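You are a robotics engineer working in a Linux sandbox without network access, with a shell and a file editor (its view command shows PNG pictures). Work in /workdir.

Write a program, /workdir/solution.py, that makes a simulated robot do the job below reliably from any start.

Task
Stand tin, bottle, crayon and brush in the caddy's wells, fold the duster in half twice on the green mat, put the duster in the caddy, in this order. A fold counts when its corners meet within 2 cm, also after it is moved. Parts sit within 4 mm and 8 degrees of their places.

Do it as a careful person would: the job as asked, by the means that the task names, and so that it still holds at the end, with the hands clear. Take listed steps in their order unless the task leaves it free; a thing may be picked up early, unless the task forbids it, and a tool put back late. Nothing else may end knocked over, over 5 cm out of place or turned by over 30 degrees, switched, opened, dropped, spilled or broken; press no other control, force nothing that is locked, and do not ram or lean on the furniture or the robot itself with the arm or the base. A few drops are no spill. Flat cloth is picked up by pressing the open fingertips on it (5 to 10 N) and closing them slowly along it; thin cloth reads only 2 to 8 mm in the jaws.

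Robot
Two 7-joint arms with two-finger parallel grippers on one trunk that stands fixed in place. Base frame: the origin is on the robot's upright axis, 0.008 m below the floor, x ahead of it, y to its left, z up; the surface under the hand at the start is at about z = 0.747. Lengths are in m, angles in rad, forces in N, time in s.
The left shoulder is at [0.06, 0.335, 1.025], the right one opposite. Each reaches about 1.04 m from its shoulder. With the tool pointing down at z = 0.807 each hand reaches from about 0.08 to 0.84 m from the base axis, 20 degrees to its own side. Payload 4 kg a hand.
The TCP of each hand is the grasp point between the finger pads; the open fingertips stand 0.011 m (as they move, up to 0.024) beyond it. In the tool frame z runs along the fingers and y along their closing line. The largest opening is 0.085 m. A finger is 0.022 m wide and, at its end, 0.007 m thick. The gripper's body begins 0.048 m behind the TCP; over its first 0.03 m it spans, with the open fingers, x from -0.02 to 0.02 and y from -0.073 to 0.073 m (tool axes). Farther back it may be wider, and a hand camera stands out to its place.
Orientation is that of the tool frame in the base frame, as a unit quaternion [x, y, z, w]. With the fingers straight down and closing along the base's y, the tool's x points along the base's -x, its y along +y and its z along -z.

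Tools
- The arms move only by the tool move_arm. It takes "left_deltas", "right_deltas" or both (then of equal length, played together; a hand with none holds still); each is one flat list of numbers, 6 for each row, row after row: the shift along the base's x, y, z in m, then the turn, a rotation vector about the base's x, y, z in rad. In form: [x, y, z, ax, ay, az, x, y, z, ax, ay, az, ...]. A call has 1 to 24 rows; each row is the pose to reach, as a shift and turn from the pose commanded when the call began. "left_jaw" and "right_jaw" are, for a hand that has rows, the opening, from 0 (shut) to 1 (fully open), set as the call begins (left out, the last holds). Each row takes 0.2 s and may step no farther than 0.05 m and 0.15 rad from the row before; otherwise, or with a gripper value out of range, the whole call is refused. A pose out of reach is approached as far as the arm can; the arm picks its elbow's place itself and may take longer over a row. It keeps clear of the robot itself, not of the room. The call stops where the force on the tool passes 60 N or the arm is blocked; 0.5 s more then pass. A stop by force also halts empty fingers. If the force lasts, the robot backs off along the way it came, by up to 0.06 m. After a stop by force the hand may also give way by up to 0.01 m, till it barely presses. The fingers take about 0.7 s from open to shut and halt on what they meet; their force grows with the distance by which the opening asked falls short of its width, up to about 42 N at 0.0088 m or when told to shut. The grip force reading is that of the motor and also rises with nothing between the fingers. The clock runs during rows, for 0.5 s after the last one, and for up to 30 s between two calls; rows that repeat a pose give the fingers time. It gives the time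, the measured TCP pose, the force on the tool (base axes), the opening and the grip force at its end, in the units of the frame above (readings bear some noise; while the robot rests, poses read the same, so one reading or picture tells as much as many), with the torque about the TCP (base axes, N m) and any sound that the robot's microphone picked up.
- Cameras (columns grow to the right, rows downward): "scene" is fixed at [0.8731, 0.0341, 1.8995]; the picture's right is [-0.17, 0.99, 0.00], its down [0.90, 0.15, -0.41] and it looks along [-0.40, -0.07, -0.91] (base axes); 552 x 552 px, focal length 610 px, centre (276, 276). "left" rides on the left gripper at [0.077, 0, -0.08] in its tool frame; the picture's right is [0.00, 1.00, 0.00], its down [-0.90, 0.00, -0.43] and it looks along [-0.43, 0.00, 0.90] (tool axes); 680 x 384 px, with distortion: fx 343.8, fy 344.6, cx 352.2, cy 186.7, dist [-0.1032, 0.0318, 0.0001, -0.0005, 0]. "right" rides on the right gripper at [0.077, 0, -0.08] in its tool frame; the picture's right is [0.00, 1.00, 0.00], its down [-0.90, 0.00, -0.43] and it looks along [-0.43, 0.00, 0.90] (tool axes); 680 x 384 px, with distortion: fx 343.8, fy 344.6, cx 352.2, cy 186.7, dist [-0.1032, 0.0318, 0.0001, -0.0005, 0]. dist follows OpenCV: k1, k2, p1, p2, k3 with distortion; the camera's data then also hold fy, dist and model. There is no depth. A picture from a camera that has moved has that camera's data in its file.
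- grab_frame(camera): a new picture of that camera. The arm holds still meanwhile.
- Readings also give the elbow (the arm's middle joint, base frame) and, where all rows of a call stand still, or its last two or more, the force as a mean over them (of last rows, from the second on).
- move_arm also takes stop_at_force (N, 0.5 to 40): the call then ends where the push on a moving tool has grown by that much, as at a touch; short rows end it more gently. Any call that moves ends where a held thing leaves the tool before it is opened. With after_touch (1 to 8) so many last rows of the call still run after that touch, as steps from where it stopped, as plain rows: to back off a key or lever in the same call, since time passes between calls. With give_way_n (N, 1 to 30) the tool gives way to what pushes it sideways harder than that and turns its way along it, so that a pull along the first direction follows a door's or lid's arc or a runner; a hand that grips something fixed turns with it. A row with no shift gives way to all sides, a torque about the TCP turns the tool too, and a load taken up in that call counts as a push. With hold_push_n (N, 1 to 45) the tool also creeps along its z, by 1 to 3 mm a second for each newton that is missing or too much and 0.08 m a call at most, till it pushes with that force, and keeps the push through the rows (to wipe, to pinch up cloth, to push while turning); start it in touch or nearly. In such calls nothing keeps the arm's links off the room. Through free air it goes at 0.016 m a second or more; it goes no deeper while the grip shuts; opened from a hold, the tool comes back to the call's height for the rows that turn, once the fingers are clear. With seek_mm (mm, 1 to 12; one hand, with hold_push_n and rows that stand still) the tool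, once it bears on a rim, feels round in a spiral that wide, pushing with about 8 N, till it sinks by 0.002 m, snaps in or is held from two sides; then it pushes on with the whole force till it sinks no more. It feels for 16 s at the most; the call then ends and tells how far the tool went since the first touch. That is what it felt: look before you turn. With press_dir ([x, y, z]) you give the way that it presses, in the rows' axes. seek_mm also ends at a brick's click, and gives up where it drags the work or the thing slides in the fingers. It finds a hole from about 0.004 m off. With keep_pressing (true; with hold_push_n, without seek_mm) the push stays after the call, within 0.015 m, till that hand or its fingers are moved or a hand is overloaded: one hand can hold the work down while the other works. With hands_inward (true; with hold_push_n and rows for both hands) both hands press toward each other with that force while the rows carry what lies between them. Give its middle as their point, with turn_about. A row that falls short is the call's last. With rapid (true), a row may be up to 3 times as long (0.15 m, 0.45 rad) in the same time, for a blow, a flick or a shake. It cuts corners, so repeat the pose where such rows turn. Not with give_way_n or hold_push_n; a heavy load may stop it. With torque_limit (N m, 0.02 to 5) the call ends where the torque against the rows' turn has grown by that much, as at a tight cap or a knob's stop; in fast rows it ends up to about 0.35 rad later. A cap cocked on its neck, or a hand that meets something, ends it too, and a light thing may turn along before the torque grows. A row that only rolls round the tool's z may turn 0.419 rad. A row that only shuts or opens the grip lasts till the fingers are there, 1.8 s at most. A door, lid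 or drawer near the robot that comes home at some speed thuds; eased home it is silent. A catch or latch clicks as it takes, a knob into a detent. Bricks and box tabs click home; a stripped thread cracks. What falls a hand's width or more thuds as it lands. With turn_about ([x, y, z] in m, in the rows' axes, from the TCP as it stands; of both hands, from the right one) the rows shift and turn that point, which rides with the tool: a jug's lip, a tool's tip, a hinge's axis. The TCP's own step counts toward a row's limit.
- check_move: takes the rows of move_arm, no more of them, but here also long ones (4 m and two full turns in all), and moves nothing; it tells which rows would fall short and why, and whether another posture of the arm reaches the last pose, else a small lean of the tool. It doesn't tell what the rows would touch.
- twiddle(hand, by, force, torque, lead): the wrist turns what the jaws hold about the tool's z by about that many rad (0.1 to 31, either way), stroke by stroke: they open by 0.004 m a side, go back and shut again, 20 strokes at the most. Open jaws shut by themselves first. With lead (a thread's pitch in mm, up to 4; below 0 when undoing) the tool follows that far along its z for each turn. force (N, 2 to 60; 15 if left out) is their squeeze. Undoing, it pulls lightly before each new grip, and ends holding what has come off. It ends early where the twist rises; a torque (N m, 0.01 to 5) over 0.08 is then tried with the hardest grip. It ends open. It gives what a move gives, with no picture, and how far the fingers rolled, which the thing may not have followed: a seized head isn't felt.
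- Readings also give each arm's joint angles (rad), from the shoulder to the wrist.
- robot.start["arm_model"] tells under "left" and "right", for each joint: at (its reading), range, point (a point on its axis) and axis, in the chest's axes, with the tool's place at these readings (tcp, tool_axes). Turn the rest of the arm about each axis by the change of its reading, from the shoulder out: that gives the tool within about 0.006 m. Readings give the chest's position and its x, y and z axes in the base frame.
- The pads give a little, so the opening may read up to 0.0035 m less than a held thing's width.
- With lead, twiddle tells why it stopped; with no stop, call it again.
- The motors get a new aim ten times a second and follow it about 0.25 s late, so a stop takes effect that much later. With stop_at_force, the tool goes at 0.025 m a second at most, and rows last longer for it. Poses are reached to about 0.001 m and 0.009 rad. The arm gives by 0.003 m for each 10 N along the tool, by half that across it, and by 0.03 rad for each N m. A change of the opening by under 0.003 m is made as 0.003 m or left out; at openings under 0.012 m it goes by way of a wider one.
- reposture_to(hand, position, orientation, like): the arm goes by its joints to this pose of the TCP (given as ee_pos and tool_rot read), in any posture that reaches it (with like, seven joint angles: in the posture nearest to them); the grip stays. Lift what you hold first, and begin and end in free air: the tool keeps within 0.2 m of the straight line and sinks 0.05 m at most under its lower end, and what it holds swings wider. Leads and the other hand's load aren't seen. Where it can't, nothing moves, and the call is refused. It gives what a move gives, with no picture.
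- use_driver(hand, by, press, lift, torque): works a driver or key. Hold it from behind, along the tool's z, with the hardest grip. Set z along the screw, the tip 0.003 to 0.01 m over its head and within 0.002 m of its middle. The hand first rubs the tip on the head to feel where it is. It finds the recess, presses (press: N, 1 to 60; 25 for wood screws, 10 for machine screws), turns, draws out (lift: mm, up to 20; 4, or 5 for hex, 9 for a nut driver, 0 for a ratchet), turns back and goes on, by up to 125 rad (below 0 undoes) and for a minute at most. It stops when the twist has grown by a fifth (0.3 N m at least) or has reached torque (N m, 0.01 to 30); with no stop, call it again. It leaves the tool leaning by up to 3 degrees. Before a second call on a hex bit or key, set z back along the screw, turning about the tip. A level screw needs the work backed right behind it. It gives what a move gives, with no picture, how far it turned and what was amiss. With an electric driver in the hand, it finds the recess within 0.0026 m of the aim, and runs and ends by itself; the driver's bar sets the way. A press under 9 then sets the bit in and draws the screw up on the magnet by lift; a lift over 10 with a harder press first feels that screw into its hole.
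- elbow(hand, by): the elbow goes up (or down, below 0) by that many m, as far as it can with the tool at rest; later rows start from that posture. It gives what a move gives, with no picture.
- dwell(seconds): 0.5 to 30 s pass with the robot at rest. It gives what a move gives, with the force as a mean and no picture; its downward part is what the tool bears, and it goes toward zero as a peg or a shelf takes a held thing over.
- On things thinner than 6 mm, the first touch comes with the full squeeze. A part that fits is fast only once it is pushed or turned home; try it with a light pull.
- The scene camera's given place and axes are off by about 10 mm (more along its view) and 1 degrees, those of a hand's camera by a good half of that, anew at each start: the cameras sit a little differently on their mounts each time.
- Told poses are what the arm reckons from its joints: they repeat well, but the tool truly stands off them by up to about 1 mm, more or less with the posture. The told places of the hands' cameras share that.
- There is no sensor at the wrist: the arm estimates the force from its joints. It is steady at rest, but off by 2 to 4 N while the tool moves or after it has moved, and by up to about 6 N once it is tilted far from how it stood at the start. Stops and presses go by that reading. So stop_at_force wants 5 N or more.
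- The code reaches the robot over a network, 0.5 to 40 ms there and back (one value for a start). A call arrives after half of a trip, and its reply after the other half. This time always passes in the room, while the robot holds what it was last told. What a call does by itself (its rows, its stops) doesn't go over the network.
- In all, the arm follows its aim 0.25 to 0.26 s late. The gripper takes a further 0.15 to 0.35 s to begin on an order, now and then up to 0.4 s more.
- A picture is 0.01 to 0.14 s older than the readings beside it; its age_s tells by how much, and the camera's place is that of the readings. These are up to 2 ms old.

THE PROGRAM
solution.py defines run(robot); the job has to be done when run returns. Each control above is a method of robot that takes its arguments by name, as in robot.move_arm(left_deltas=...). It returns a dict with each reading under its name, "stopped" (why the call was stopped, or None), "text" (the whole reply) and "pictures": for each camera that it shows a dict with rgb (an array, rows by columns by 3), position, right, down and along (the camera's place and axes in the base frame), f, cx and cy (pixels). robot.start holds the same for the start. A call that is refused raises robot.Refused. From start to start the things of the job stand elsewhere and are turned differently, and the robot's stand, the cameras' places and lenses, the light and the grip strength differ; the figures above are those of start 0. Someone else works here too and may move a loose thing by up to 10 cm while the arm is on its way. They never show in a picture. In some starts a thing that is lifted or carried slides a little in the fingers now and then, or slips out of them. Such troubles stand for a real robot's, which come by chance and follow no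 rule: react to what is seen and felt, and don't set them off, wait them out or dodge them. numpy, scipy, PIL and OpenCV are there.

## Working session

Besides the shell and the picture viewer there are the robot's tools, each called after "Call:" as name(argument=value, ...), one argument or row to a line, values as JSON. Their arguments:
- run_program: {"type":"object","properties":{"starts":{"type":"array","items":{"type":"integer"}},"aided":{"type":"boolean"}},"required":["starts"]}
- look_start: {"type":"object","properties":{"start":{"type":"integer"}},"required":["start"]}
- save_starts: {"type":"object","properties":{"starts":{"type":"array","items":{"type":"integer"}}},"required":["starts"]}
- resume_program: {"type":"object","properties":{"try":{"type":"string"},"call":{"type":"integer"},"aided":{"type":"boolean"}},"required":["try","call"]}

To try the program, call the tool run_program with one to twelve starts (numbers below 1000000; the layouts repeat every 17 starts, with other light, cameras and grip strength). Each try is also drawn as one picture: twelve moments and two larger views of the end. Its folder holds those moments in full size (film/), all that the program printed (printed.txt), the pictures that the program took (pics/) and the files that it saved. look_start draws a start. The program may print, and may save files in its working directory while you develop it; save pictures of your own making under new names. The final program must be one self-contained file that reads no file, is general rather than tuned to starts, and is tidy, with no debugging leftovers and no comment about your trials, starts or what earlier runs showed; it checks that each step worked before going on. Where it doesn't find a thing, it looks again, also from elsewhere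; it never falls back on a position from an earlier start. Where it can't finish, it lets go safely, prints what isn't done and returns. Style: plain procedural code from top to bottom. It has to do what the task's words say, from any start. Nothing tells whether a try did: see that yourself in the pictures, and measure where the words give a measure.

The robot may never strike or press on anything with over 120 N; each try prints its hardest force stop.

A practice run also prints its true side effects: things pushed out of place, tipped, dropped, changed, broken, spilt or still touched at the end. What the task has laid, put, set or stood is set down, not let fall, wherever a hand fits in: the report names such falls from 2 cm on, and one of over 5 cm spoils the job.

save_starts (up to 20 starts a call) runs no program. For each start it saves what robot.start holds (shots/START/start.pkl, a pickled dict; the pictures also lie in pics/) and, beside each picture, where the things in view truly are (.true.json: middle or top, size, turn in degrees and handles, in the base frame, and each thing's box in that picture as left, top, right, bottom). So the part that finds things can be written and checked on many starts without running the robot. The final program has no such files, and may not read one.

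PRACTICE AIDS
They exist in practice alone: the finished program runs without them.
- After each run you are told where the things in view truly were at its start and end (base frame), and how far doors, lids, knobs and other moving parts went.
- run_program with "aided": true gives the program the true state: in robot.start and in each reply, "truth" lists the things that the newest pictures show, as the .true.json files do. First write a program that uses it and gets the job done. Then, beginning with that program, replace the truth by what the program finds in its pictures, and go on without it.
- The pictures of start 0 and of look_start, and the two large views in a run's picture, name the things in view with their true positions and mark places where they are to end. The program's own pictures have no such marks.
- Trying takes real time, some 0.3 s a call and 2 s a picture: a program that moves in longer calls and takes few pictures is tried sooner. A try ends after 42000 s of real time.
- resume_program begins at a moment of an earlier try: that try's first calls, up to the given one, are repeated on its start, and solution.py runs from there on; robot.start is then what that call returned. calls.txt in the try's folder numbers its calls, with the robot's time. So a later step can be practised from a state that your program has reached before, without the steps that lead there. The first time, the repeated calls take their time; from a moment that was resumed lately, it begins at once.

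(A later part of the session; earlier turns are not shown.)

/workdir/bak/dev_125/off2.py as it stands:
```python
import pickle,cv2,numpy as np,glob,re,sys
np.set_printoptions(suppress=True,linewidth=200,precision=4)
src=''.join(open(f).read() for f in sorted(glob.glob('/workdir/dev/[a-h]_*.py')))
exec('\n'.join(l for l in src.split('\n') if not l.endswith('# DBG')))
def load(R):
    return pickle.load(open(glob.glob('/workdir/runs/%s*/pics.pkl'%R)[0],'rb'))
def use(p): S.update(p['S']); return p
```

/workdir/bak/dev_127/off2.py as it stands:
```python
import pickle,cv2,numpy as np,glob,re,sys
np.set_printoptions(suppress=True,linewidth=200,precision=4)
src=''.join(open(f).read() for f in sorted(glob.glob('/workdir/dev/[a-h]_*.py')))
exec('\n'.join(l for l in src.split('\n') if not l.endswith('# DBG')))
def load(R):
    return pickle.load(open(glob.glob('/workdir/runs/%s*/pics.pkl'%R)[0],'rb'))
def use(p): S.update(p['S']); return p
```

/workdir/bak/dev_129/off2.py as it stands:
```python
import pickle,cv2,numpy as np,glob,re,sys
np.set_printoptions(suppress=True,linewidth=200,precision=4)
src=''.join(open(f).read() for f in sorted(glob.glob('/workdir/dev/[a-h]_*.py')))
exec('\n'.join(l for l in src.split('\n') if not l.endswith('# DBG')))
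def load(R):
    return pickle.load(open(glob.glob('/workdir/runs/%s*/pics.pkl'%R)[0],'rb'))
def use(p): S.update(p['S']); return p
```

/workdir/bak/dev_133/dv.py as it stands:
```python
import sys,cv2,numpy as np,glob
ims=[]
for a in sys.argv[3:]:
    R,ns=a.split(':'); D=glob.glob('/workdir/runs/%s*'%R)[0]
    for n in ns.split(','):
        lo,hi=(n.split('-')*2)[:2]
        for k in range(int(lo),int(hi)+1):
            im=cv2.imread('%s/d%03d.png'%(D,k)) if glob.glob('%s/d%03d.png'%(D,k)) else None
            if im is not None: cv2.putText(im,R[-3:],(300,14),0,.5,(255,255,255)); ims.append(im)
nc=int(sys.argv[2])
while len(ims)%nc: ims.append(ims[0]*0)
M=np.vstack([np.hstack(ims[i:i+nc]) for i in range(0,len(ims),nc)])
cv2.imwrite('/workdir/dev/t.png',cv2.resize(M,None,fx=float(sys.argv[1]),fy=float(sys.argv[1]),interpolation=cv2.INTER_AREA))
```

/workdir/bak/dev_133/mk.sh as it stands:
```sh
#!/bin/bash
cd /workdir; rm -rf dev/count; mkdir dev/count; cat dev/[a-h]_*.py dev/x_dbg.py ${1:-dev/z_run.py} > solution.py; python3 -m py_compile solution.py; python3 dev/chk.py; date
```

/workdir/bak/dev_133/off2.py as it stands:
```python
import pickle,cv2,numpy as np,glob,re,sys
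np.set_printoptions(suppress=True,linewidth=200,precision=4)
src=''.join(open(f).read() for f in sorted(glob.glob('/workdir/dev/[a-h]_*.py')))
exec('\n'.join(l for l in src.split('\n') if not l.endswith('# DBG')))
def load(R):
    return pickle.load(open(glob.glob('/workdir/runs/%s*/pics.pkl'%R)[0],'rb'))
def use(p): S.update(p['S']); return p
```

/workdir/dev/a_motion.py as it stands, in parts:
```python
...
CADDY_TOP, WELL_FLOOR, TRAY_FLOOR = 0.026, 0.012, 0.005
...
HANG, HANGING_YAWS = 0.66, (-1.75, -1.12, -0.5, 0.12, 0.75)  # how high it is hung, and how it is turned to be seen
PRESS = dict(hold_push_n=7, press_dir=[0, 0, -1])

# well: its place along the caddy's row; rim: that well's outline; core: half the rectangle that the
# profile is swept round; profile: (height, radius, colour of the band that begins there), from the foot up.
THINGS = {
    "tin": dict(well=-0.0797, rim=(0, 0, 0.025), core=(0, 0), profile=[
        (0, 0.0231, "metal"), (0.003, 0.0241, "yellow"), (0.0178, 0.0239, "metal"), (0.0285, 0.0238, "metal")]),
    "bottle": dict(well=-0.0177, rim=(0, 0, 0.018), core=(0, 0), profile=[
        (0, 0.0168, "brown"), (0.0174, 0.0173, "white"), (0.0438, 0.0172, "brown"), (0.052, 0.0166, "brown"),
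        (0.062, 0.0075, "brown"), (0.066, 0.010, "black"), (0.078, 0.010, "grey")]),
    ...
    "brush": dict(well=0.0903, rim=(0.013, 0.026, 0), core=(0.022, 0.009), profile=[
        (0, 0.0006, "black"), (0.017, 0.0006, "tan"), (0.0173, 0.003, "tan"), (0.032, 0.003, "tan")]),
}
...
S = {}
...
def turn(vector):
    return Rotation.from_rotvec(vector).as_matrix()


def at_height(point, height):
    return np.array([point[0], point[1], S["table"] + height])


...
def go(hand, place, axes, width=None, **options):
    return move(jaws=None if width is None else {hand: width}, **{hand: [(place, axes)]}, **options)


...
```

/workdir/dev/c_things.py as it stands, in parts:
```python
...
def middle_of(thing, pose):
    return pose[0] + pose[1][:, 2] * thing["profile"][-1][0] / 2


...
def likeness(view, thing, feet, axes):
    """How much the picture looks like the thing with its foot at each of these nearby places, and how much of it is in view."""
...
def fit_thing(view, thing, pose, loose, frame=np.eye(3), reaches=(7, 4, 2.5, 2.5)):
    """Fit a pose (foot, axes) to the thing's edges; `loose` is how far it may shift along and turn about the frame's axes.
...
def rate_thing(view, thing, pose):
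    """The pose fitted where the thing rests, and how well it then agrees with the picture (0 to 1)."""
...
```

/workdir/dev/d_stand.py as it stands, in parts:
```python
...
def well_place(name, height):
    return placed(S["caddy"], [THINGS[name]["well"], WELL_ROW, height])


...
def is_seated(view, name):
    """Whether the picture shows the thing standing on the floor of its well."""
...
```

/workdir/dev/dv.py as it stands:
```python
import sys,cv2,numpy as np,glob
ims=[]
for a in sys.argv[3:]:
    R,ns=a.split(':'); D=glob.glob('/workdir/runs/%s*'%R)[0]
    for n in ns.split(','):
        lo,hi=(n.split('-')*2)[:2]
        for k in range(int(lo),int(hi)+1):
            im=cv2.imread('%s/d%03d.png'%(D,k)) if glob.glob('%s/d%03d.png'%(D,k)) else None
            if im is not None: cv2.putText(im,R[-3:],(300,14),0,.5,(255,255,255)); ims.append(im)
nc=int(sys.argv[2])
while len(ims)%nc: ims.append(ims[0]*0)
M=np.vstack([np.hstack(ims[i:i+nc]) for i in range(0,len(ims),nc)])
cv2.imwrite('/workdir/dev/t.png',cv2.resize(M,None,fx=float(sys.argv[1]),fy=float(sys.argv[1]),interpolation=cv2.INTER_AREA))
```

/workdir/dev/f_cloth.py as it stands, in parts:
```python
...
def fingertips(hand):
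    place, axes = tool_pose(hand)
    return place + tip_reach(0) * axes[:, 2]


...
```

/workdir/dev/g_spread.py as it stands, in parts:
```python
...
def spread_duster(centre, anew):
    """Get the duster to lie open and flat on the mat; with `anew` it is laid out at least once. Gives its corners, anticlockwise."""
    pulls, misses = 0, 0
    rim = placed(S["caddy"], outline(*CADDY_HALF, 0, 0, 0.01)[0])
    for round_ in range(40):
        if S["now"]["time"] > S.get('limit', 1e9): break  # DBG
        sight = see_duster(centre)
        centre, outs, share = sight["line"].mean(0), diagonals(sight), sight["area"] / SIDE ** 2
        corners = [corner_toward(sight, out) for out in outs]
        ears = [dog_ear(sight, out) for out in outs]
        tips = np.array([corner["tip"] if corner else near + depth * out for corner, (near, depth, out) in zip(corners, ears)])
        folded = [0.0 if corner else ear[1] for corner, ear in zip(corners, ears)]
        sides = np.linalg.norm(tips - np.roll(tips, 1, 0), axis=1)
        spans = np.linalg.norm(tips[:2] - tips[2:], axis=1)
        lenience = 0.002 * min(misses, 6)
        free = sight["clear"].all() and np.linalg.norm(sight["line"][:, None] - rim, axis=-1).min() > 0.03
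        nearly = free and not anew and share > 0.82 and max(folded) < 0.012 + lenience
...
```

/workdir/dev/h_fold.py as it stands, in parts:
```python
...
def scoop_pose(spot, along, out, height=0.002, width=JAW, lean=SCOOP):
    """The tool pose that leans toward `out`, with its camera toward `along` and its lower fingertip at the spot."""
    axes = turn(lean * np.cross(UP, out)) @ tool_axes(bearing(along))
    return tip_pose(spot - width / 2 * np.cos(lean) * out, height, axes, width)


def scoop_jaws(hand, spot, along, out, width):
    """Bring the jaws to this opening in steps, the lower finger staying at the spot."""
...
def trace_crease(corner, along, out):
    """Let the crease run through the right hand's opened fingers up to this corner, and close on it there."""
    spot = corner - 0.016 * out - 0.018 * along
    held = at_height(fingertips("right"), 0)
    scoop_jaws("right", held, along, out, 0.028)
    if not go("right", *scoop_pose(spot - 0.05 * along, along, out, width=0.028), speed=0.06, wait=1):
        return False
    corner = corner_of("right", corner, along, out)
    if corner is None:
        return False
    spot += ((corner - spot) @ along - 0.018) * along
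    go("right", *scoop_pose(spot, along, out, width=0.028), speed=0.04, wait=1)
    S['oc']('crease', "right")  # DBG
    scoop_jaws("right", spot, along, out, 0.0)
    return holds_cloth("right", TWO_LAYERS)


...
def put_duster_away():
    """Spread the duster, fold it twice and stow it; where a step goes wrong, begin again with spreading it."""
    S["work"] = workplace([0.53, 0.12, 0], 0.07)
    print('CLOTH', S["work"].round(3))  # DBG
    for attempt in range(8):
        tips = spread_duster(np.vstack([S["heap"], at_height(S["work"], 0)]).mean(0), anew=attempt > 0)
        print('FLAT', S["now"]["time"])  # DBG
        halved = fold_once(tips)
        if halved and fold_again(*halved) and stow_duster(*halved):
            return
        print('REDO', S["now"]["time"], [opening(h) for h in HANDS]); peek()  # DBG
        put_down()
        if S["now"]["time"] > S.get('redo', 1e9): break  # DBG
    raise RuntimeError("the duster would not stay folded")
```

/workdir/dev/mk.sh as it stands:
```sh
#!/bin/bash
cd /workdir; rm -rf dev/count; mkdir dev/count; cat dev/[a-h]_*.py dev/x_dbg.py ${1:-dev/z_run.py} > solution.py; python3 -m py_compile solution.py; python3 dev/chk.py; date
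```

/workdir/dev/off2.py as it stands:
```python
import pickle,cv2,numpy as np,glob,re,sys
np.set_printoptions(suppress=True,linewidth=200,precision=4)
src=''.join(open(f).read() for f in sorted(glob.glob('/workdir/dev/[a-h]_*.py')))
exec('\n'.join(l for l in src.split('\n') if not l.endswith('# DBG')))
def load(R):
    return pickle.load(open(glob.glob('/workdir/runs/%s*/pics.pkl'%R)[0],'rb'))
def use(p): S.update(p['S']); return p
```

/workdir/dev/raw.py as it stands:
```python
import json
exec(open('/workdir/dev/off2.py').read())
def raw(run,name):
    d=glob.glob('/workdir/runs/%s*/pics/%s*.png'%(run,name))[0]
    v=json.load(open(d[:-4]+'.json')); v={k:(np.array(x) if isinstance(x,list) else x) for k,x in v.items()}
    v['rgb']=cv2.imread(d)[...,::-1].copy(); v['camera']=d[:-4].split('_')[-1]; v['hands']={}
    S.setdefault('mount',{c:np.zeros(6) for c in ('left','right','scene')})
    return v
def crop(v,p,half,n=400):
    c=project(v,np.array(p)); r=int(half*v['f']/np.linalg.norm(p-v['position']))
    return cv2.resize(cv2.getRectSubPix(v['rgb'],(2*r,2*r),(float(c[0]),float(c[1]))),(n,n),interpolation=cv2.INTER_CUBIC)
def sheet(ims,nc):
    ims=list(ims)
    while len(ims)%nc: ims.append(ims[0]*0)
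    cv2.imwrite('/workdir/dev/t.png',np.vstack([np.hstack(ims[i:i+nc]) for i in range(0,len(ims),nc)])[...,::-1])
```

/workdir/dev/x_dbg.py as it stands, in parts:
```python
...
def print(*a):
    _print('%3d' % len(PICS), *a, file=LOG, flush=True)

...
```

```bash
cd /workdir && cat > /tmp/b4.py <<'E'
exec(open('/workdir/dev/raw.py').read())
def model(z): return dict(well=0.0903, rim=(0.013, 0.026, 0), core=(0.022, 0.009), profile=[(0, 0.0006, "black"), (z, 0.0006, "tan"), (z+0.0003, 0.003, "tan"), (0.032, 0.003, "tan")])
M=[model(0.017),model(0.015)]
for R in ['133_start219','133_start221','133_start222','133_start223','133_start226','133_start228','133_start229','133_start231','133_start232','133_start233']:
  P=load(R); ns=0
  for i,p in enumerate(P):
    t=[x for x in p['truth'] or [] if x['name']=='buffing brush' and 'centre' in x]
    if not t or 'caddy' not in p['S']: continue
    v=use(p); c=np.array(t[0]['centre']); out=[]
    if 'check_caddy' in p['tag'] and 'genexpr' in p['tag'] and np.linalg.norm((c-well_place('brush',0))[:2])<0.005 and ns<1:
        ns+=1
        for th in M:
            thing=dict(th,sunk=CADDY_TOP-WELL_FLOOR); home=(well_place('brush',WELL_FLOOR),turn([0,0,S["caddy"][2]+np.pi/2]))
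            pose,share=fit_thing(v,thing,home,np.array([0.001,0.001,0.0003,0.01,0.01,0.02]),reaches=(4,2.5,2.5))
            THINGS['brush']=th
            out.append('seat %s sh %.2f lk %.2f'%(is_seated(v,'brush'),share,likeness(v,thing,pose[0][None],pose[1])[0][0]))
    elif p['tag'].startswith('take_thing') and p['S']['poses'].get('brush') and np.linalg.norm(c-list(v['hands'].values())[0][0])<0.075 or p['tag'].startswith('take_thing') and np.linalg.norm(c-v['hands'][v['camera']][0])<0.075:
        for th in M:
            r,f=rate_thing(v,th,p['S']['poses']['brush']); out.append('take %.2f %s'%(r,(1000*(middle_of(th,f)-c)).round(1)))
    if out: print(R[-3:],i+1,t[0]['tilt'],out)
  del P
E
python3 /tmp/b4.py 2>&1 | cut -c1-200
```

```text
219 42 0 ['take 0.61 [ 0.8 -0.5 -0.4]', 'take 0.42 [ 0.7 -0.7 -0.4]']
219 43 0 ['take 0.59 [ 0.7 -0.5 -0.4]', 'take 0.27 [ 0.6 -0.5 -0.4]']
219 46 0 ['seat True sh 1.00 lk 0.99', 'seat True sh 1.00 lk 0.99']
221 33 0 ['take 0.61 [-0.   0.3  0.1]', 'take 0.54 [-0.5  0.5  0.1]']
221 34 0 ['take 0.57 [-0.1  0.5  0.1]', 'take 0.26 [-0.2  0.5  0.1]']
221 37 0 ['seat True sh 0.91 lk 0.97', 'seat True sh 0.91 lk 0.97']
222 33 0 ['take 0.53 [-0.7 -0.3 -0.4]', 'take 0.57 [-1.  -0.  -0.4]']
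222 34 0 ['take 0.48 [-0.8 -0.7 -0.4]', 'take 0.23 [-0.8 -0.5 -0.4]']
222 37 0 ['seat True sh 1.00 lk 0.99', 'seat True sh 1.00 lk 0.99']
223 64 0 ['take 0.69 [-0.1  0.7 -0.4]', 'take 0.49 [-0.6  0.6 -0.4]']
223 65 0 ['take 0.71 [ 0.   0.9 -0.4]', 'take 0.33 [-0.   0.8 -0.4]']
223 68 0 ['seat True sh 0.93 lk 0.99', 'seat True sh 1.00 lk 0.99']
226 33 0 ['take 0.41 [-0.5  0.5 -0.4]', 'take 0.95 [-0.9  0.3 -0.4]']
226 34 0 ['take 0.39 [-0.1  0.6 -0.4]', 'take 0.40 [-0.3  0.6 -0.4]']
226 37 0 ['seat True sh 1.00 lk 0.98', 'seat True sh 1.00 lk 0.98']
228 33 0 ['take 0.54 [ 0.8 -0.3 -0.3]', 'take 0.37 [ 0.6 -0.5 -0.3]']
228 34 0 ['take 0.52 [ 0.4 -0.3 -0.3]', 'take 0.21 [ 0.2 -0.4 -0.3]']
228 37 0 ['seat True sh 0.91 lk 0.99', 'seat True sh 0.91 lk 0.99']
229 42 0 ['take 0.49 [ 0.7  0.6 -0.4]', 'take 0.53 [-0.   0.6 -0.4]']
229 43 0 ['take 0.69 [ 0.5  0.5 -0.4]', 'take 0.34 [ 0.4  0.5 -0.4]']
229 46 0 ['seat True sh 0.89 lk 0.99', 'seat True sh 1.00 lk 0.98']
231 38 0 ['take 0.61 [ 0.5  0.4 -0.1]', 'take 0.50 [-0.1  1.  -0.1]']
231 39 0 ['take 0.63 [ 0.7  0.4 -0.1]', 'take 0.27 [ 0.6  0.4 -0.1]']
231 42 0 ['seat True sh 0.98 lk 0.95', 'seat True sh 1.00 lk 0.93']
232 33 0 ['take 0.99 [-0.4  0.3 -0.7]', 'take 0.99 [-0.4  0.3 -0.7]']
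232 34 0 ['take 0.48 [-0.3  0.3 -0.7]', 'take 0.48 [-0.3  0.3 -0.7]']
232 37 0 ['seat True sh 1.00 lk 0.98', 'seat True sh 1.00 lk 0.98']
233 33 0 ['take 0.63 [ 0.5 -0.8 -0.3]', 'take 0.56 [ 0.5 -0.7 -0.3]']
233 34 0 ['take 0.55 [ 0.3 -0.4 -0.3]', 'take 0.25 [ 0.2 -0.5 -0.3]']
233 37 0 ['seat True sh 1.00 lk 0.98', 'seat True sh 1.00 lk 0.96']
```

```bash
cd /workdir && for f in b3 b4; do python3 - <<E
s=open('/tmp/$f.py').read()
import re
s=re.sub(r'\nM=\[.*\]\n','''
def m2(rows): return dict(well=0.0903, rim=(0.013, 0.026, 0), core=(0.022, 0.009), profile=[(0, 0.0006, "black")]+[(z,r,"tan") for z,r in rows])
M=[model(0.017),m2([(0.015,0.0006),(0.0173,0.003),(0.032,0.003)]),m2([(0.015,0.0006),(0.0165,0.0034),(0.0305,0.0034),(0.032,0.0026)])]
''',s)
s=s.replace(",'133_start229','133_start231','133_start232','133_start233'","")
open('/tmp/${f}x.py','w').write(s)
E
done; (python3 /tmp/b3x.py > /tmp/o3.txt 2>&1 &) ; python3 /tmp/b4x.py 2>&1 | cut -c1-200; sleep 20; cat /tmp/o3.txt
```

```text
219 42 0 ['take 0.61 [ 0.8 -0.5 -0.4]', 'take 0.62 [ 0.8 -0.5 -0.4]', 'take 0.62 [ 0.5 -1.2 -0.4]']
219 43 0 ['take 0.59 [ 0.7 -0.5 -0.4]', 'take 0.59 [ 0.7 -0.5 -0.4]', 'take 0.39 [ 0.9 -1.1 -0.4]']
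219 46 0 ['seat True sh 1.00 lk 0.99', 'seat True sh 1.00 lk 0.99', 'seat True sh 0.92 lk 0.97']
221 33 0 ['take 0.61 [-0.   0.3  0.1]', 'take 0.68 [-0.   0.3  0.1]', 'take 0.70 [-0.3  0.4  0.1]']
221 34 0 ['take 0.57 [-0.1  0.5  0.1]', 'take 0.57 [-0.1  0.5  0.1]', 'take 0.55 [-0.5  0.9  0.1]']
221 37 0 ['seat True sh 0.91 lk 0.97', 'seat True sh 0.91 lk 0.97', 'seat True sh 0.98 lk 0.96']
222 33 0 ['take 0.53 [-0.7 -0.3 -0.4]', 'take 0.61 [-0.7 -0.3 -0.4]', 'take 0.53 [-0.9 -0.1 -0.4]']
222 34 0 ['take 0.48 [-0.8 -0.7 -0.4]', 'take 0.48 [-0.8 -0.7 -0.4]', 'take 0.49 [-1.  -0.  -0.4]']
222 37 0 ['seat True sh 1.00 lk 0.99', 'seat True sh 1.00 lk 0.99', 'seat True sh 0.98 lk 0.96']
223 64 0 ['take 0.69 [-0.1  0.7 -0.4]', 'take 0.73 [-0.1  0.7 -0.4]', 'take 0.73 [-0.3  0.6 -0.4]']
223 65 0 ['take 0.71 [ 0.   0.9 -0.4]', 'take 0.71 [ 0.   0.9 -0.4]', 'take 0.28 [-0.2  1.2 -0.4]']
223 68 0 ['seat True sh 0.93 lk 0.99', 'seat True sh 0.93 lk 0.99', 'seat True sh 0.92 lk 0.95']
226 33 0 ['take 0.41 [-0.5  0.5 -0.4]', 'take 0.41 [-0.5  0.5 -0.4]', 'take 0.90 [-0.9  0.5 -0.4]']
226 34 0 ['take 0.39 [-0.1  0.6 -0.4]', 'take 0.39 [-0.1  0.6 -0.4]', 'take 0.38 [-0.6  0.6 -0.4]']
226 37 0 ['seat True sh 1.00 lk 0.98', 'seat True sh 1.00 lk 0.98', 'seat True sh 1.00 lk 0.90']
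228 33 0 ['take 0.54 [ 0.8 -0.3 -0.3]', 'take 0.57 [ 0.8 -0.3 -0.3]', 'take 0.58 [ 0.1 -0.6 -0.3]']
228 34 0 ['take 0.52 [ 0.4 -0.3 -0.3]', 'take 0.52 [ 0.4 -0.3 -0.3]', 'take 0.34 [-0.4 -0.9 -0.3]']
228 37 0 ['seat True sh 0.91 lk 0.99', 'seat True sh 0.91 lk 0.99', 'seat True sh 1.00 lk 0.97']
252 1 180 ['0.45 [-0.4 -0.3 -0.6]', '0.51 [-0.2 -0.4 -0.6]', '0.44 [-0.1 -0.1 -0.6]']
252 5 87 ['0.36 [ 0.5 -0.6  0.4]', '0.83 [ 0.5 -0.6  0.4]', '0.84 [ 0.5 -0.5  0.8]']
252 9 87 ['0.29 [ 0.  -0.3  0.4]', '0.80 [ 0.2 -0.3  0.4]', '0.74 [ 0.1 -0.2  0.8]']
252 13 87 ['0.33 [-0.  -0.1  0.4]', '0.82 [-0.2 -0.4  0.4]', '0.79 [-0.3 -0.3  0.8]']
252 17 87 ['0.36 [ 0.3 -0.4  0.4]', '0.78 [ 0.1 -0.5  0.4]', '0.78 [ 0.2 -0.5  0.8]']
252 22 87 ['0.25 [-0.1 -0.9  0.4]', '0.80 [ 0.2 -0.7  0.4]', '0.73 [ 0.1 -0.7  0.8]']
219 41 0 ['0.96 [ 0.1 -0.7 -0.4]', '0.96 [ 0.1 -0.7 -0.4]', '0.91 [ 0.1 -0.4 -0.4]']
221 32 0 ['0.69 [-0.5  0.5  0.1]', '0.69 [-0.5  0.5  0.1]', '0.60 [-0.7  0.7  0.1]']
222 32 0 ['0.55 [-1.1 -0.7 -0.4]', '0.55 [-1.1 -0.7 -0.4]', '0.87 [-1.3 -0.7 -0.4]']
223 63 0 ['0.48 [-0.6  0.5 -0.4]', '0.48 [-0.6  0.5 -0.4]', '0.72 [-0.7  0.9 -0.4]']
226 20 0 ['0.80 [ 0.4 -0.5 -0.4]', '0.80 [ 0.4 -0.5 -0.4]', '0.81 [-0.1 -0.1 -0.4]']
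226 32 0 ['0.80 [ 0.1  0.5 -0.4]', '0.80 [ 0.1  0.5 -0.4]', '0.93 [-0.3  0.5 -0.4]']
228 32 0 ['0.95 [ 0.2 -0.7 -0.3]', '0.95 [ 0.2 -0.7 -0.3]', '0.99 [ 0.1 -0.5 -0.3]']
```

```bash
cd /workdir && cat > /tmp/p.py <<'E'
import sys; sys.path.insert(0,'/workdir/dev'); from sub import *
sub('a_motion.py','(0.017, 0.0006, "tan"), (0.0173','(0.015, 0.0006, "tan"), (0.0173')
sub('a_motion.py','''PRESS = dict(hold_push_n=7, press_dir=[0, 0, -1])
''','''PRESS = dict(hold_push_n=7, press_dir=[0, 0, -1])
PATIENCE = 7200  # the time on the robot's clock, in s, after which it is not spread again
''')
sub('g_spread.py','''        if S["now"]["time"] > S.get('limit', 1e9): break  # DBG
''','''        if S["now"]["time"] > S.get('limit', 1e9): break  # DBG
        if S["now"]["time"] > PATIENCE:
            break
''')
sub('h_fold.py','for attempt in range(8):','for attempt in range(20):')
sub('h_fold.py','''    held = at_height(fingertips("right"), 0)
    scoop_jaws("right", held, along, out, 0.028)
''','''    S['oc']('pinched', "right")  # DBG
    scoop_jaws("right", at_height(fingertips("right"), 0) - 0.008 * out, along, out, 0.028)
    S['oc']('opened', "right")  # DBG
''')
E
python3 /tmp/p.py; dev/mk.sh dev/y24.py
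```

```text
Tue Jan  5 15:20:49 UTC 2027
```

Call:
resume_program(
  try="137_start252",
  call=108,
  aided=true,
)

```text
start 252: the program ran to its end; ended at 376 s after 97 calls; force stops 0; side effects: none; picture: runs/140_start252/film.png
truly, at the start (base frame, m): caddy middle [0.692, -0.29, 0.759], turned -11.0 degrees; wax tin middle [0.488, -0.149, 0.761], turned -149.0 degrees; oil bottle middle [0.649, -0.07, 0.786], turned -156.0 degrees; filler crayon middle [0.474, 0.109, 0.78], turned 91.0 degrees; buffing brush middle [0.451, 0.057, 0.763], turned -105.0 degrees; duster middle [0.573, 0.192, 0.766], its own corners [[0.699, 0.209, 0.748], [0.6, 0.187, 0.747], [0.451, 0.108, 0.747], [0.581, 0.237, 0.784]], 19% lying open; green mat top [0.655, 0.008, 0.746], turned 87.0 degrees; caddy top [0.686, -0.322, 0.751], turned 169.0 degrees; short divider middle [0.561, -0.503, 0.762], turned -93.0 degrees; drawer pull middle [0.359, -0.522, 0.767], turned -93.0 degrees; short divider middle [0.558, -0.545, 0.762], turned -93.0 degrees; long divider middle [0.433, -0.551, 0.762], turned -93.0 degrees; scrap tray middle [0.468, 0.509, 0.757], turned -93.0 degrees; drawer side middle [0.556, -0.588, 0.774], turned -93.0 degrees; drawer pull middle [0.356, -0.581, 0.767], turned -93.0 degrees; drawer side middle [0.553, -0.633, 0.774], turned -93.0 degrees
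truly, at the end (base frame, m): caddy middle [0.692, -0.29, 0.759], turned -11.0 degrees; wax tin middle [0.635, -0.163, 0.773], turned -158.0 degrees; oil bottle middle [0.697, -0.174, 0.798], turned -165.0 degrees; filler crayon middle [0.748, -0.184, 0.791], turned 3.0 degrees; buffing brush middle [0.802, -0.196, 0.775], turned 79.0 degrees; duster middle [0.573, 0.192, 0.766], its own corners [[0.699, 0.209, 0.748], [0.6, 0.187, 0.747], [0.456, 0.102, 0.747], [0.581, 0.237, 0.784]], 19% lying open; green mat top [0.655, 0.008, 0.746], turned 87.0 degrees; caddy top [0.686, -0.322, 0.751], turned 169.0 degrees; cherry insert middle [0.403, 0.656, 0.784], turned -93.0 degrees; cherry insert middle [0.453, 0.653, 0.784], turned -93.0 degrees; cherry insert middle [0.503, 0.65, 0.784], turned -93.0 degrees; scrap tray middle [0.468, 0.509, 0.757], turned -93.0 degrees; short divider middle [0.561, -0.503, 0.762], turned -93.0 degrees; cherry insert middle [0.553, 0.647, 0.784], turned -93.0 degrees; short divider middle [0.558, -0.545, 0.762], turned -93.0 degrees; shelf unit middle [0.64, 0.634, 0.794], turned -93.0 degrees
```

Call:
resume_program(
  try="137_start246",
  call=226,
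  aided=true,
)

```text
start 246: the program ran to its end; ended at 433 s after 18 calls; force stops 0; side effects: none; picture: runs/141_start246/film.png
truly, at the start (base frame, m): caddy middle [0.536, -0.235, 0.745], turned -89.0 degrees; wax tin middle [0.401, -0.064, 0.747], turned -117.0 degrees; oil bottle middle [0.626, -0.057, 0.772], turned -116.0 degrees; filler crayon middle [0.646, 0.095, 0.765], turned -62.0 degrees; buffing brush middle [0.727, -0.075, 0.749], turned 85.0 degrees; duster middle [0.57, 0.242, 0.751], its own corners [[0.655, 0.319, 0.733], [0.579, 0.268, 0.733], [0.515, 0.105, 0.733], [0.53, 0.306, 0.733]], 26% lying open; green mat top [0.682, 0.086, 0.732], turned 93.0 degrees; caddy top [0.503, -0.235, 0.737], turned 91.0 degrees; drawer pull middle [0.442, -0.47, 0.753], turned -87.0 degrees
truly, at the end (base frame, m): caddy middle [0.537, -0.232, 0.745], turned -89.0 degrees; wax tin middle [0.65, -0.151, 0.759], turned -144.0 degrees; oil bottle middle [0.651, -0.212, 0.784], turned -98.0 degrees; filler crayon middle [0.652, -0.266, 0.777], turned -37.0 degrees; buffing brush middle [0.652, -0.323, 0.761], turned -179.0 degrees; duster middle [0.549, 0.296, 0.736], its own corners [[0.52, 0.132, 0.733], [0.546, 0.129, 0.736], [0.679, 0.405, 0.734], [0.669, 0.399, 0.733]], 46% lying open; green mat top [0.682, 0.086, 0.732], turned 93.0 degrees; caddy top [0.504, -0.232, 0.737], turned 91.0 degrees; scrap tray middle [0.445, 0.566, 0.743], turned -87.0 degrees; cherry insert middle [0.466, 0.71, 0.77], turned -87.0 degrees; cherry insert middle [0.515, 0.712, 0.77], turned -87.0 degrees; cherry insert middle [0.416, 0.708, 0.77], turned -87.0 degrees; shelf unit middle [0.604, 0.708, 0.78], turned -87.0 degrees
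```

```bash
cd /workdir; cut -c1-170 runs/140*/log.txt; echo; cut -c1-220 runs/141*/log.txt; ls runs/141*/; python3 dev/dv.py 1.0 3 141:0-20
```

```text
  1    spot [0.15 0.05 0.02 0.01 0.5  0.12 0.05 0.13] [0.599 0.044 0.778]
  1 brush 190.2 left False merit 7.27 lean 0.4 yaws 2.9 1.05
  2    take 0.34 [ 0.7 -1.2 -0. ] [ 1.3 -1.6 -0.6]
  3    take 0.22 [1.2 1.  0. ] [ 2.5 -0.6 -0.6]
  4    in hand 0.9 8 [ 1.7 -0.1 -2. ] [0.4 0.  1.3]
  4   !stop 221.4 left [0.595, 0.0315, 0.805] F [0.3, 3.4, 0.1] w 0.0437 gf 0.1 q [1.2, 1.5, 1.0, 0.8, 0.1, 1.4, -1.9] ['stopped in row 2 (left hand): the held thing left
  5    spot [0.16 0.02 0.02 0.01 0.4  0.42 0.02 0.03 0.04 0.1  0.25 0.53 0.15 0.04 0.01 0.12 0.2  0.53 0.15 0.06] [0.582 0.027 0.756]
  5 brush 233.3 left False merit 7.9 lean 0.0 yaws -2.31 -0.5
  5   !reposture 244.5 left [0.5965, 0.0423, 0.9215] F [-1.1, 1.6, 0.7] w 0.0853 gf 0.0 q [0.4, 0.8, -0.1, 1.0, 0.1, 1.3, 1.8] 
  6    take 0.29 [-0.7 -0.8  1.6] [-0.9 -0.8  0.1]
  7    take 0.31 [-0.1  0.2  0. ] [-1.1 -0.6  0.1]
  8    in hand 0.71 8 [ 0.5  0.4 -0.6] [ 0.  -0.2  0.1]
  9    spot [0.01 0.01 0.01 0.01 0.6  0.6  0.01 0.01] [0.614 0.033 0.758]
  9 brush 270.4 right False merit 5.31 lean 0.4 yaws 2.65 -0.26
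 10    take 0.59 [ 0.6 -1.   0. ] [ 1.  -0.5  0.4]
 11    take 0.31 [ 0.5 -0.3  0. ] [ 1.5 -0.8  0.4]
 12    in hand 0.84 8 [-0.  -0.2  0.2] [0.1 0.9 0.3]
 12   !stop 285.6 right [0.5972, 0.0443, 0.8137] F [-4.2, -1.5, 0.6] w 0.0432 gf 0.0 q [0.5, 1.0, -0.6, 1.3, 1.2, 1.2, 0.6] ['stopped in row 8 (right hand): the held thin
 13    spot [0.01 0.01 0.01 0.01 0.55 0.52 0.01 0.01] [0.616 0.013 0.758]
 13 brush 294.4 left False merit 7.32 lean 0.4 yaws 2.09 0.79
 14    take 0.47 [-1.1 -1.6  0.3] [-0.5 -1.   0.4]
 15    take 0.46 [ 0.4  0.2 -0.7] [-0.3 -1.   0.4]
 16    in hand 0.93 1 [-0.5  0.4  0.4] [-0.1 -0.  -0.1]
 17    spot [0.69 0.69 0.68 0.02] [0.603 0.004 0.746]
 17 brush 330.2 right True merit 7.69 lean 0.3 yaws 0.78 -0.19
 18    take 0.0 [0. 0. 0.] [-68.9  13.6  -0.6]
 19    spot [0. 0. 0. 0. 0. 0. 0. 0. 0. 0. 0. 0. 0. 0. 0. 0. 0. 0. 0. 0.] [0.]
 22    spot [0.76 0.76 0.01 0.01] [ 0.672 -0.009  0.746]
 22 brush 353.7 right True merit 7.69 lean 0.3 yaws 0.79 -0.19
 23    take 0.67 [-0.1  0.   0. ] [-0.3  0.6 -0.6]
 24    take 0.44 [1.2 0.4 0. ] [ 0.1  0.8 -0.6]
 25    in hand 0.97 1 [-0.4 -0.1  0.4] [-0.1 -0.1  0.4]
 26    caddy 0.74 [ 0.3  0.3 -1.2]
 26    in hand 0.93 1 [-1.8 -0.3  2.4] [-0.   0.4  0.4]
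 26    held err [-0.4  0.4 -3.1] tilt 2.6 0
 26    lowered 0.0114
 27    seated? brush 0.93 0.97 1.0 [-0.4 -0.4  0. ] [0.802, -0.196, 0.775] 79.0 0
 27 END 189.10000000000002

  1       corner [0.599 0.362] r 0.83 [91.7  0.3  1.4  1.1  0. ] d 3
  1       corner [0.443 0.329] r 0.52 [84.8  0.3  4.1  1.8  0. ] d 156
  1   duster area 0.0483 [0.559, 0.192, 0.735] [[0.652, 0.044, 0.733], [0.669, 0.06, 0.736], [0.601, 0.363, 0.734], [0.596, 0.354, 0.733]] 0.49
  1 FOLD1 [0.16  0.326] gaps [23, 10, 310, 315, 323, 302] z [2. 5. 3. 2.]
  2    pinched [[6, -11, 2], [-5, 9, 5], [-316, 17, 3], [-308, 10, 2]] [0.0848, 0.002]
  3    opened [[3, -2, 2], [-9, 18, 5], [-315, 15, 3], [-307, 9, 2]] [0.0848, 0.0279]
  4   duster area 0.0040 [0.55, 0.29, 0.736] [[0.535, 0.124, 0.733], [0.561, 0.123, 0.736], [0.673, 0.406, 0.734], [0.663, 0.4, 0.733]] 0.46
  5    crease [[-112, -118, 2], [-102, -93, 5], [-337, 103, 3], [-334, 92, 2]] [0.0848, 0.0279]
  5 END 22.5
calls.txt
d001.png
d002.png
d003.png
d004.png
d005.png
film
film.png
log.txt
moves.txt
pics
pics.pkl
printed.txt
solution.py
```

View /workdir/dev/t.png

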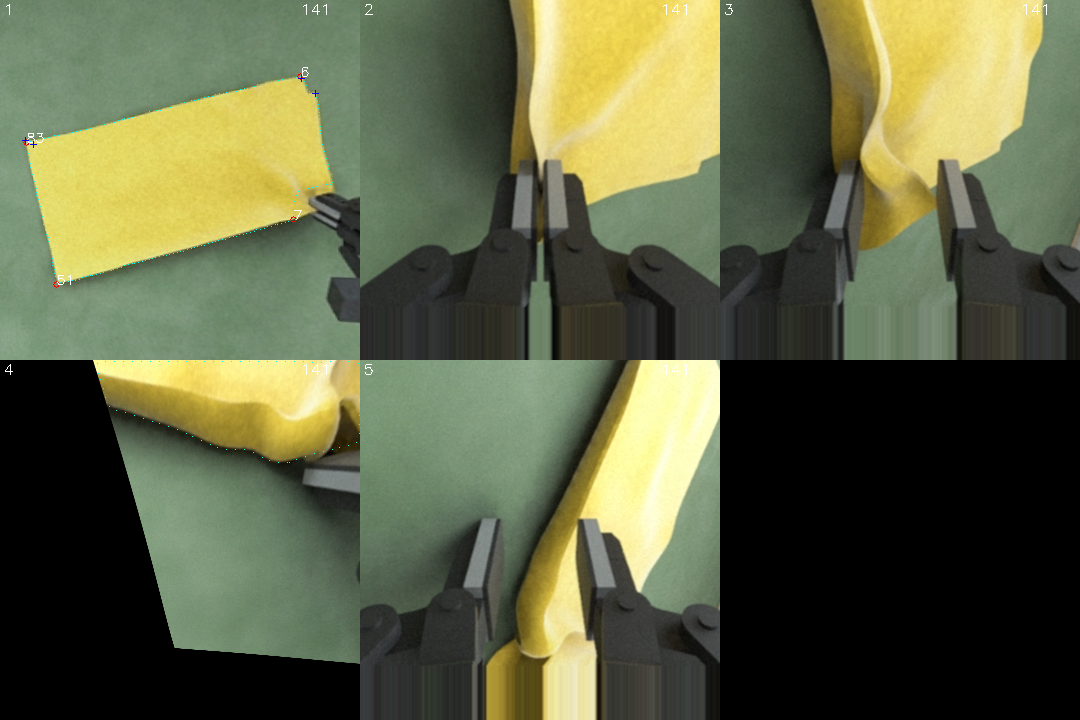

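```bash
cd /workdir && cat > /tmp/p.py <<'E'
import sys; sys.path.insert(0,'/workdir/dev'); from sub import *
sub('h_fold.py','at_height(fingertips("right"), 0) - 0.008 * out','at_height(fingertips("right"), 0) + 0.011 * out')
E
python3 /tmp/p.py; dev/mk.sh dev/y24.py
```

```text
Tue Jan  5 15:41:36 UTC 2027
```

Call:
resume_program(
  try="137_start246",
  call=226,
  aided=true,
)

```text
start 246: the program ran to its end; ended at 433 s after 18 calls; force stops 0; side effects: none; picture: runs/142_start246/film.png
truly, at the start (base frame, m): caddy middle [0.536, -0.235, 0.745], turned -89.0 degrees; wax tin middle [0.401, -0.064, 0.747], turned -117.0 degrees; oil bottle middle [0.626, -0.057, 0.772], turned -116.0 degrees; filler crayon middle [0.646, 0.095, 0.765], turned -62.0 degrees; buffing brush middle [0.727, -0.075, 0.749], turned 85.0 degrees; duster middle [0.57, 0.242, 0.751], its own corners [[0.655, 0.319, 0.733], [0.579, 0.268, 0.733], [0.515, 0.105, 0.733], [0.53, 0.306, 0.733]], 26% lying open; green mat top [0.682, 0.086, 0.732], turned 93.0 degrees; caddy top [0.503, -0.235, 0.737], turned 91.0 degrees; drawer pull middle [0.442, -0.47, 0.753], turned -87.0 degrees
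truly, at the end (base frame, m): caddy middle [0.537, -0.232, 0.745], turned -89.0 degrees; wax tin middle [0.65, -0.151, 0.759], turned -144.0 degrees; oil bottle middle [0.651, -0.212, 0.784], turned -98.0 degrees; filler crayon middle [0.652, -0.266, 0.777], turned -37.0 degrees; buffing brush middle [0.652, -0.323, 0.761], turned -179.0 degrees; duster middle [0.556, 0.217, 0.735], its own corners [[0.62, 0.054, 0.733], [0.641, 0.067, 0.736], [0.626, 0.378, 0.734], [0.619, 0.369, 0.733]], 50% lying open; green mat top [0.682, 0.086, 0.732], turned 93.0 degrees; caddy top [0.504, -0.232, 0.737], turned 91.0 degrees; scrap tray middle [0.445, 0.566, 0.743], turned -87.0 degrees; cherry insert middle [0.466, 0.71, 0.77], turned -87.0 degrees; cherry insert middle [0.515, 0.712, 0.77], turned -87.0 degrees; cherry insert middle [0.416, 0.708, 0.77], turned -87.0 degrees; shelf unit middle [0.604, 0.708, 0.78], turned -87.0 degrees
```

```bash
cd /workdir; cut -c1-220 runs/142*/log.txt; python3 dev/dv.py 0.8 4 142:0-20
```

```text
  1       corner [0.599 0.363] r 0.84 [90.8  0.2  2.   1.1  0. ] d 3
  1       corner [0.442 0.329] r 0.49 [84.3  0.3  4.4  1.9  0. ] d 156
  1   duster area 0.0484 [0.559, 0.192, 0.735] [[0.652, 0.044, 0.733], [0.669, 0.06, 0.736], [0.601, 0.363, 0.734], [0.596, 0.354, 0.733]] 0.49
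  1 FOLD1 [0.161 0.327] gaps [23, 10, 310, 315, 323, 302] z [2. 5. 3. 2.]
  2    pinched [[6, -12, 2], [-5, 8, 5], [-315, 16, 3], [-308, 9, 2]] [0.0848, 0.002]
  3    opened [[10, -18, 2], [-1, 2, 5], [-312, 15, 3], [-304, 8, 2]] [0.0848, 0.0279]
  4   duster area 0.0043 [0.556, 0.217, 0.735] [[0.62, 0.054, 0.733], [0.641, 0.067, 0.736], [0.626, 0.378, 0.734], [0.619, 0.369, 0.733]] 0.5
  5    crease [[-11, -41, 2], [-19, -17, 5], [-324, 44, 3], [-317, 35, 2]] [0.0848, 0.0279]
  5 END 22.400000000000034
```

View /workdir/dev/t.png

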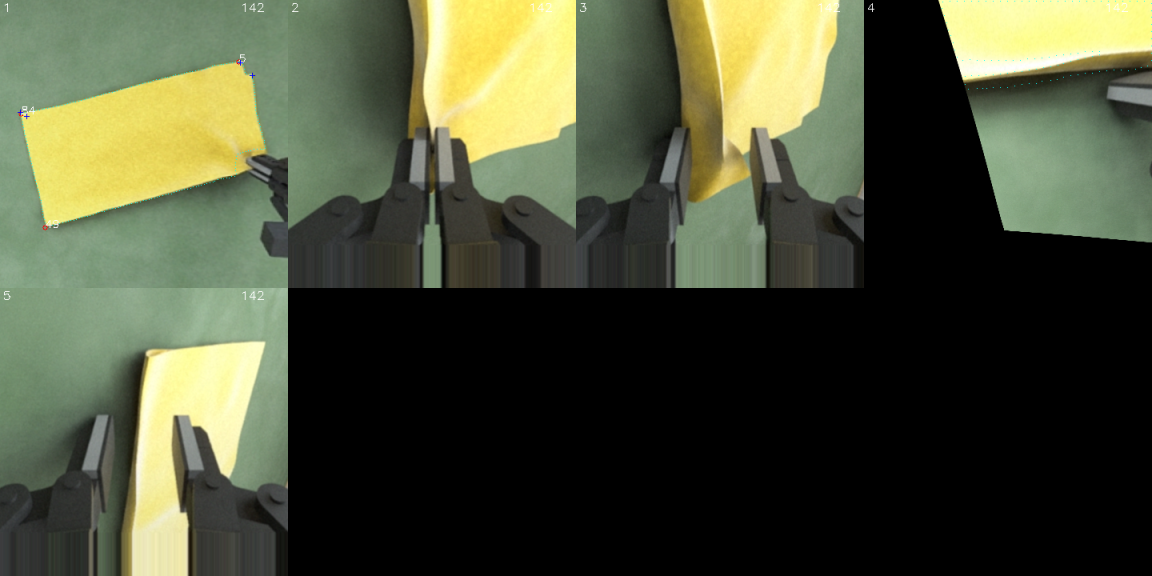

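```bash
cd /workdir && cat > /tmp/p.py <<'E'
import sys; sys.path.insert(0,'/workdir/dev'); from sub import *
sub('h_fold.py','''    scoop_jaws("right", at_height(fingertips("right"), 0) + 0.011 * out, along, out, 0.028)
    S['oc']('opened', "right")  # DBG
''','''    held = at_height(fingertips("right"), 0) + 0.005 * out
    scoop_jaws("right", held, along, out, 0.028)
    S['oc']('opened', "right")  # DBG
    go("right", *scoop_pose(held - 0.016 * out, along, out, width=0.028), speed=0.04, wait=1)
    S['oc']('wedged', "right")  # DBG
''')
E
python3 /tmp/p.py; dev/mk.sh dev/y24.py
```

```text
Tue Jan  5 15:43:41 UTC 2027
```

Call:
resume_program(
  try="137_start246",
  call=226,
  aided=true,
)

```text
start 246: the program ran to its end; ended at 510 s after 62 calls; force stops 0; side effects: none; picture: runs/143_start246/film.png
truly, at the start (base frame, m): caddy middle [0.536, -0.235, 0.745], turned -89.0 degrees; wax tin middle [0.401, -0.064, 0.747], turned -117.0 degrees; oil bottle middle [0.626, -0.057, 0.772], turned -116.0 degrees; filler crayon middle [0.646, 0.095, 0.765], turned -62.0 degrees; buffing brush middle [0.727, -0.075, 0.749], turned 85.0 degrees; duster middle [0.57, 0.242, 0.751], its own corners [[0.655, 0.319, 0.733], [0.579, 0.268, 0.733], [0.515, 0.105, 0.733], [0.53, 0.306, 0.733]], 26% lying open; green mat top [0.682, 0.086, 0.732], turned 93.0 degrees; caddy top [0.503, -0.235, 0.737], turned 91.0 degrees; drawer pull middle [0.442, -0.47, 0.753], turned -87.0 degrees
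truly, at the end (base frame, m): caddy middle [0.537, -0.232, 0.745], turned -89.0 degrees; wax tin middle [0.65, -0.151, 0.759], turned -144.0 degrees; oil bottle middle [0.651, -0.212, 0.784], turned -98.0 degrees; filler crayon middle [0.652, -0.266, 0.777], turned -37.0 degrees; buffing brush middle [0.652, -0.323, 0.761], turned -179.0 degrees; duster middle [0.565, 0.149, 0.745], its own corners [[0.494, 0.123, 0.733], [0.541, 0.094, 0.736], [0.707, 0.174, 0.733], [0.645, 0.262, 0.733]], 27% lying open; green mat top [0.682, 0.086, 0.732], turned 93.0 degrees; caddy top [0.504, -0.232, 0.737], turned 91.0 degrees; scrap tray middle [0.445, 0.566, 0.743], turned -87.0 degrees
```

```bash
cd /workdir; cut -c1-220 runs/143*/log.txt; python3 dev/dv.py 0.9 4 143:2-20
```

```text
  1       corner [0.599 0.363] r 0.84 [90.9  0.2  2.   1.1  0. ] d 3
  1       corner [0.442 0.328] r 0.51 [84.6  0.2  4.3  1.9  0. ] d 156
  1   duster area 0.0484 [0.559, 0.192, 0.735] [[0.652, 0.044, 0.733], [0.669, 0.06, 0.736], [0.601, 0.363, 0.734], [0.596, 0.354, 0.733]] 0.49
  1 FOLD1 [0.161 0.326] gaps [23, 10, 310, 315, 323, 302] z [2. 5. 3. 2.]
  2    pinched [[7, -12, 2], [-5, 8, 5], [-315, 16, 3], [-307, 9, 2]] [0.0848, 0.002]
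  3    opened [[8, -11, 2], [-3, 9, 5], [-314, 15, 3], [-306, 8, 2]] [0.0848, 0.0279]
  4    wedged [[4, -2, 2], [-8, 18, 4], [-314, 14, 3], [-306, 8, 2]] [0.0848, 0.0279]
  5   duster area 0.0053 [0.547, 0.305, 0.739] [[0.558, 0.164, 0.733], [0.583, 0.173, 0.745], [0.672, 0.405, 0.734], [0.663, 0.399, 0.733]] 0.4
  6    crease [[-192, -87, 4], [-197, -60, 18], [-324, 114, 3], [-326, 103, 2]] [0.0848, 0.0279]
  7   duster area 0.0084 [0.546, 0.341, 0.754] [[0.524, 0.231, 0.733], [0.565, 0.252, 0.733], [0.673, 0.414, 0.734], [0.665, 0.408, 0.733]] 0.29
  9    traced [40 44] [[-207, -90, 2], [-212, -45, 2], [-327, 138, 2], [-324, 116, 2]] [0.0852, 0.002]
 10    closed [[-207, -91, 2], [-212, -46, 2], [-319, 139, 2], [-317, 116, 2]] [0.0023, 0.002]
 11   duster area 0.0011 [0.57, 0.133, 0.754] [[0.502, 0.103, 0.733], [0.558, 0.085, 0.736], [0.698, 0.181, 0.733], [0.635, 0.255, 0.733]] 0.25
 12    aim [0.65215216 0.12155146 0.7312    ] [[-87, -143, 2], [-56, -93, 5], [-115, 66, 2], [-202, 23, 2]] [0.002, 0.002]
 13    down [[-107, -140, 2], [-67, -96, 2], [-106, 72, 2], [-206, 34, 2]] [0.002, 0.002]
 14    right off [[-108, -146, 2], [-69, -108, 4], [-106, 72, 2], [-206, 34, 2]] [0.002, 0.016]
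 15    away [[-108, -146, 2], [-69, -108, 5], [-106, 73, 2], [-206, 34, 2]] [0.014, 0.0852]
 15   !reposture 506.2 right [0.569, 0.0543, 1.1209] F [-1.5, -1.0, 1.1] w 0.0852 gf 0.0 q [0.7, 0.9, 0.3, 0.3, -0.3, 1.9, -2.1] 
 17       corner [0.712 0.18 ] r 0.08 [72.2  2.2  6.4  7.   0. ] d 8
 17       corner [0.645 0.264] r 0.31 [96.9  0.4  2.6  4.8  0.1] d 2
 17       corner [0.572 0.271] r 0.16 [97.7  0.4  2.9  5.  11.3] d 74
 17   duster area 0.0247 [0.565, 0.149, 0.745] [[0.494, 0.123, 0.733], [0.541, 0.094, 0.736], [0.707, 0.174, 0.733], [0.645, 0.262, 0.733]] 0.27
 17 FOLD2 [0.241 0.157] gaps [55, 107, 184, 205, 219, 197] z [2. 5. 2. 2.] fill 0.656 False
 17 END 100.19999999999999
```

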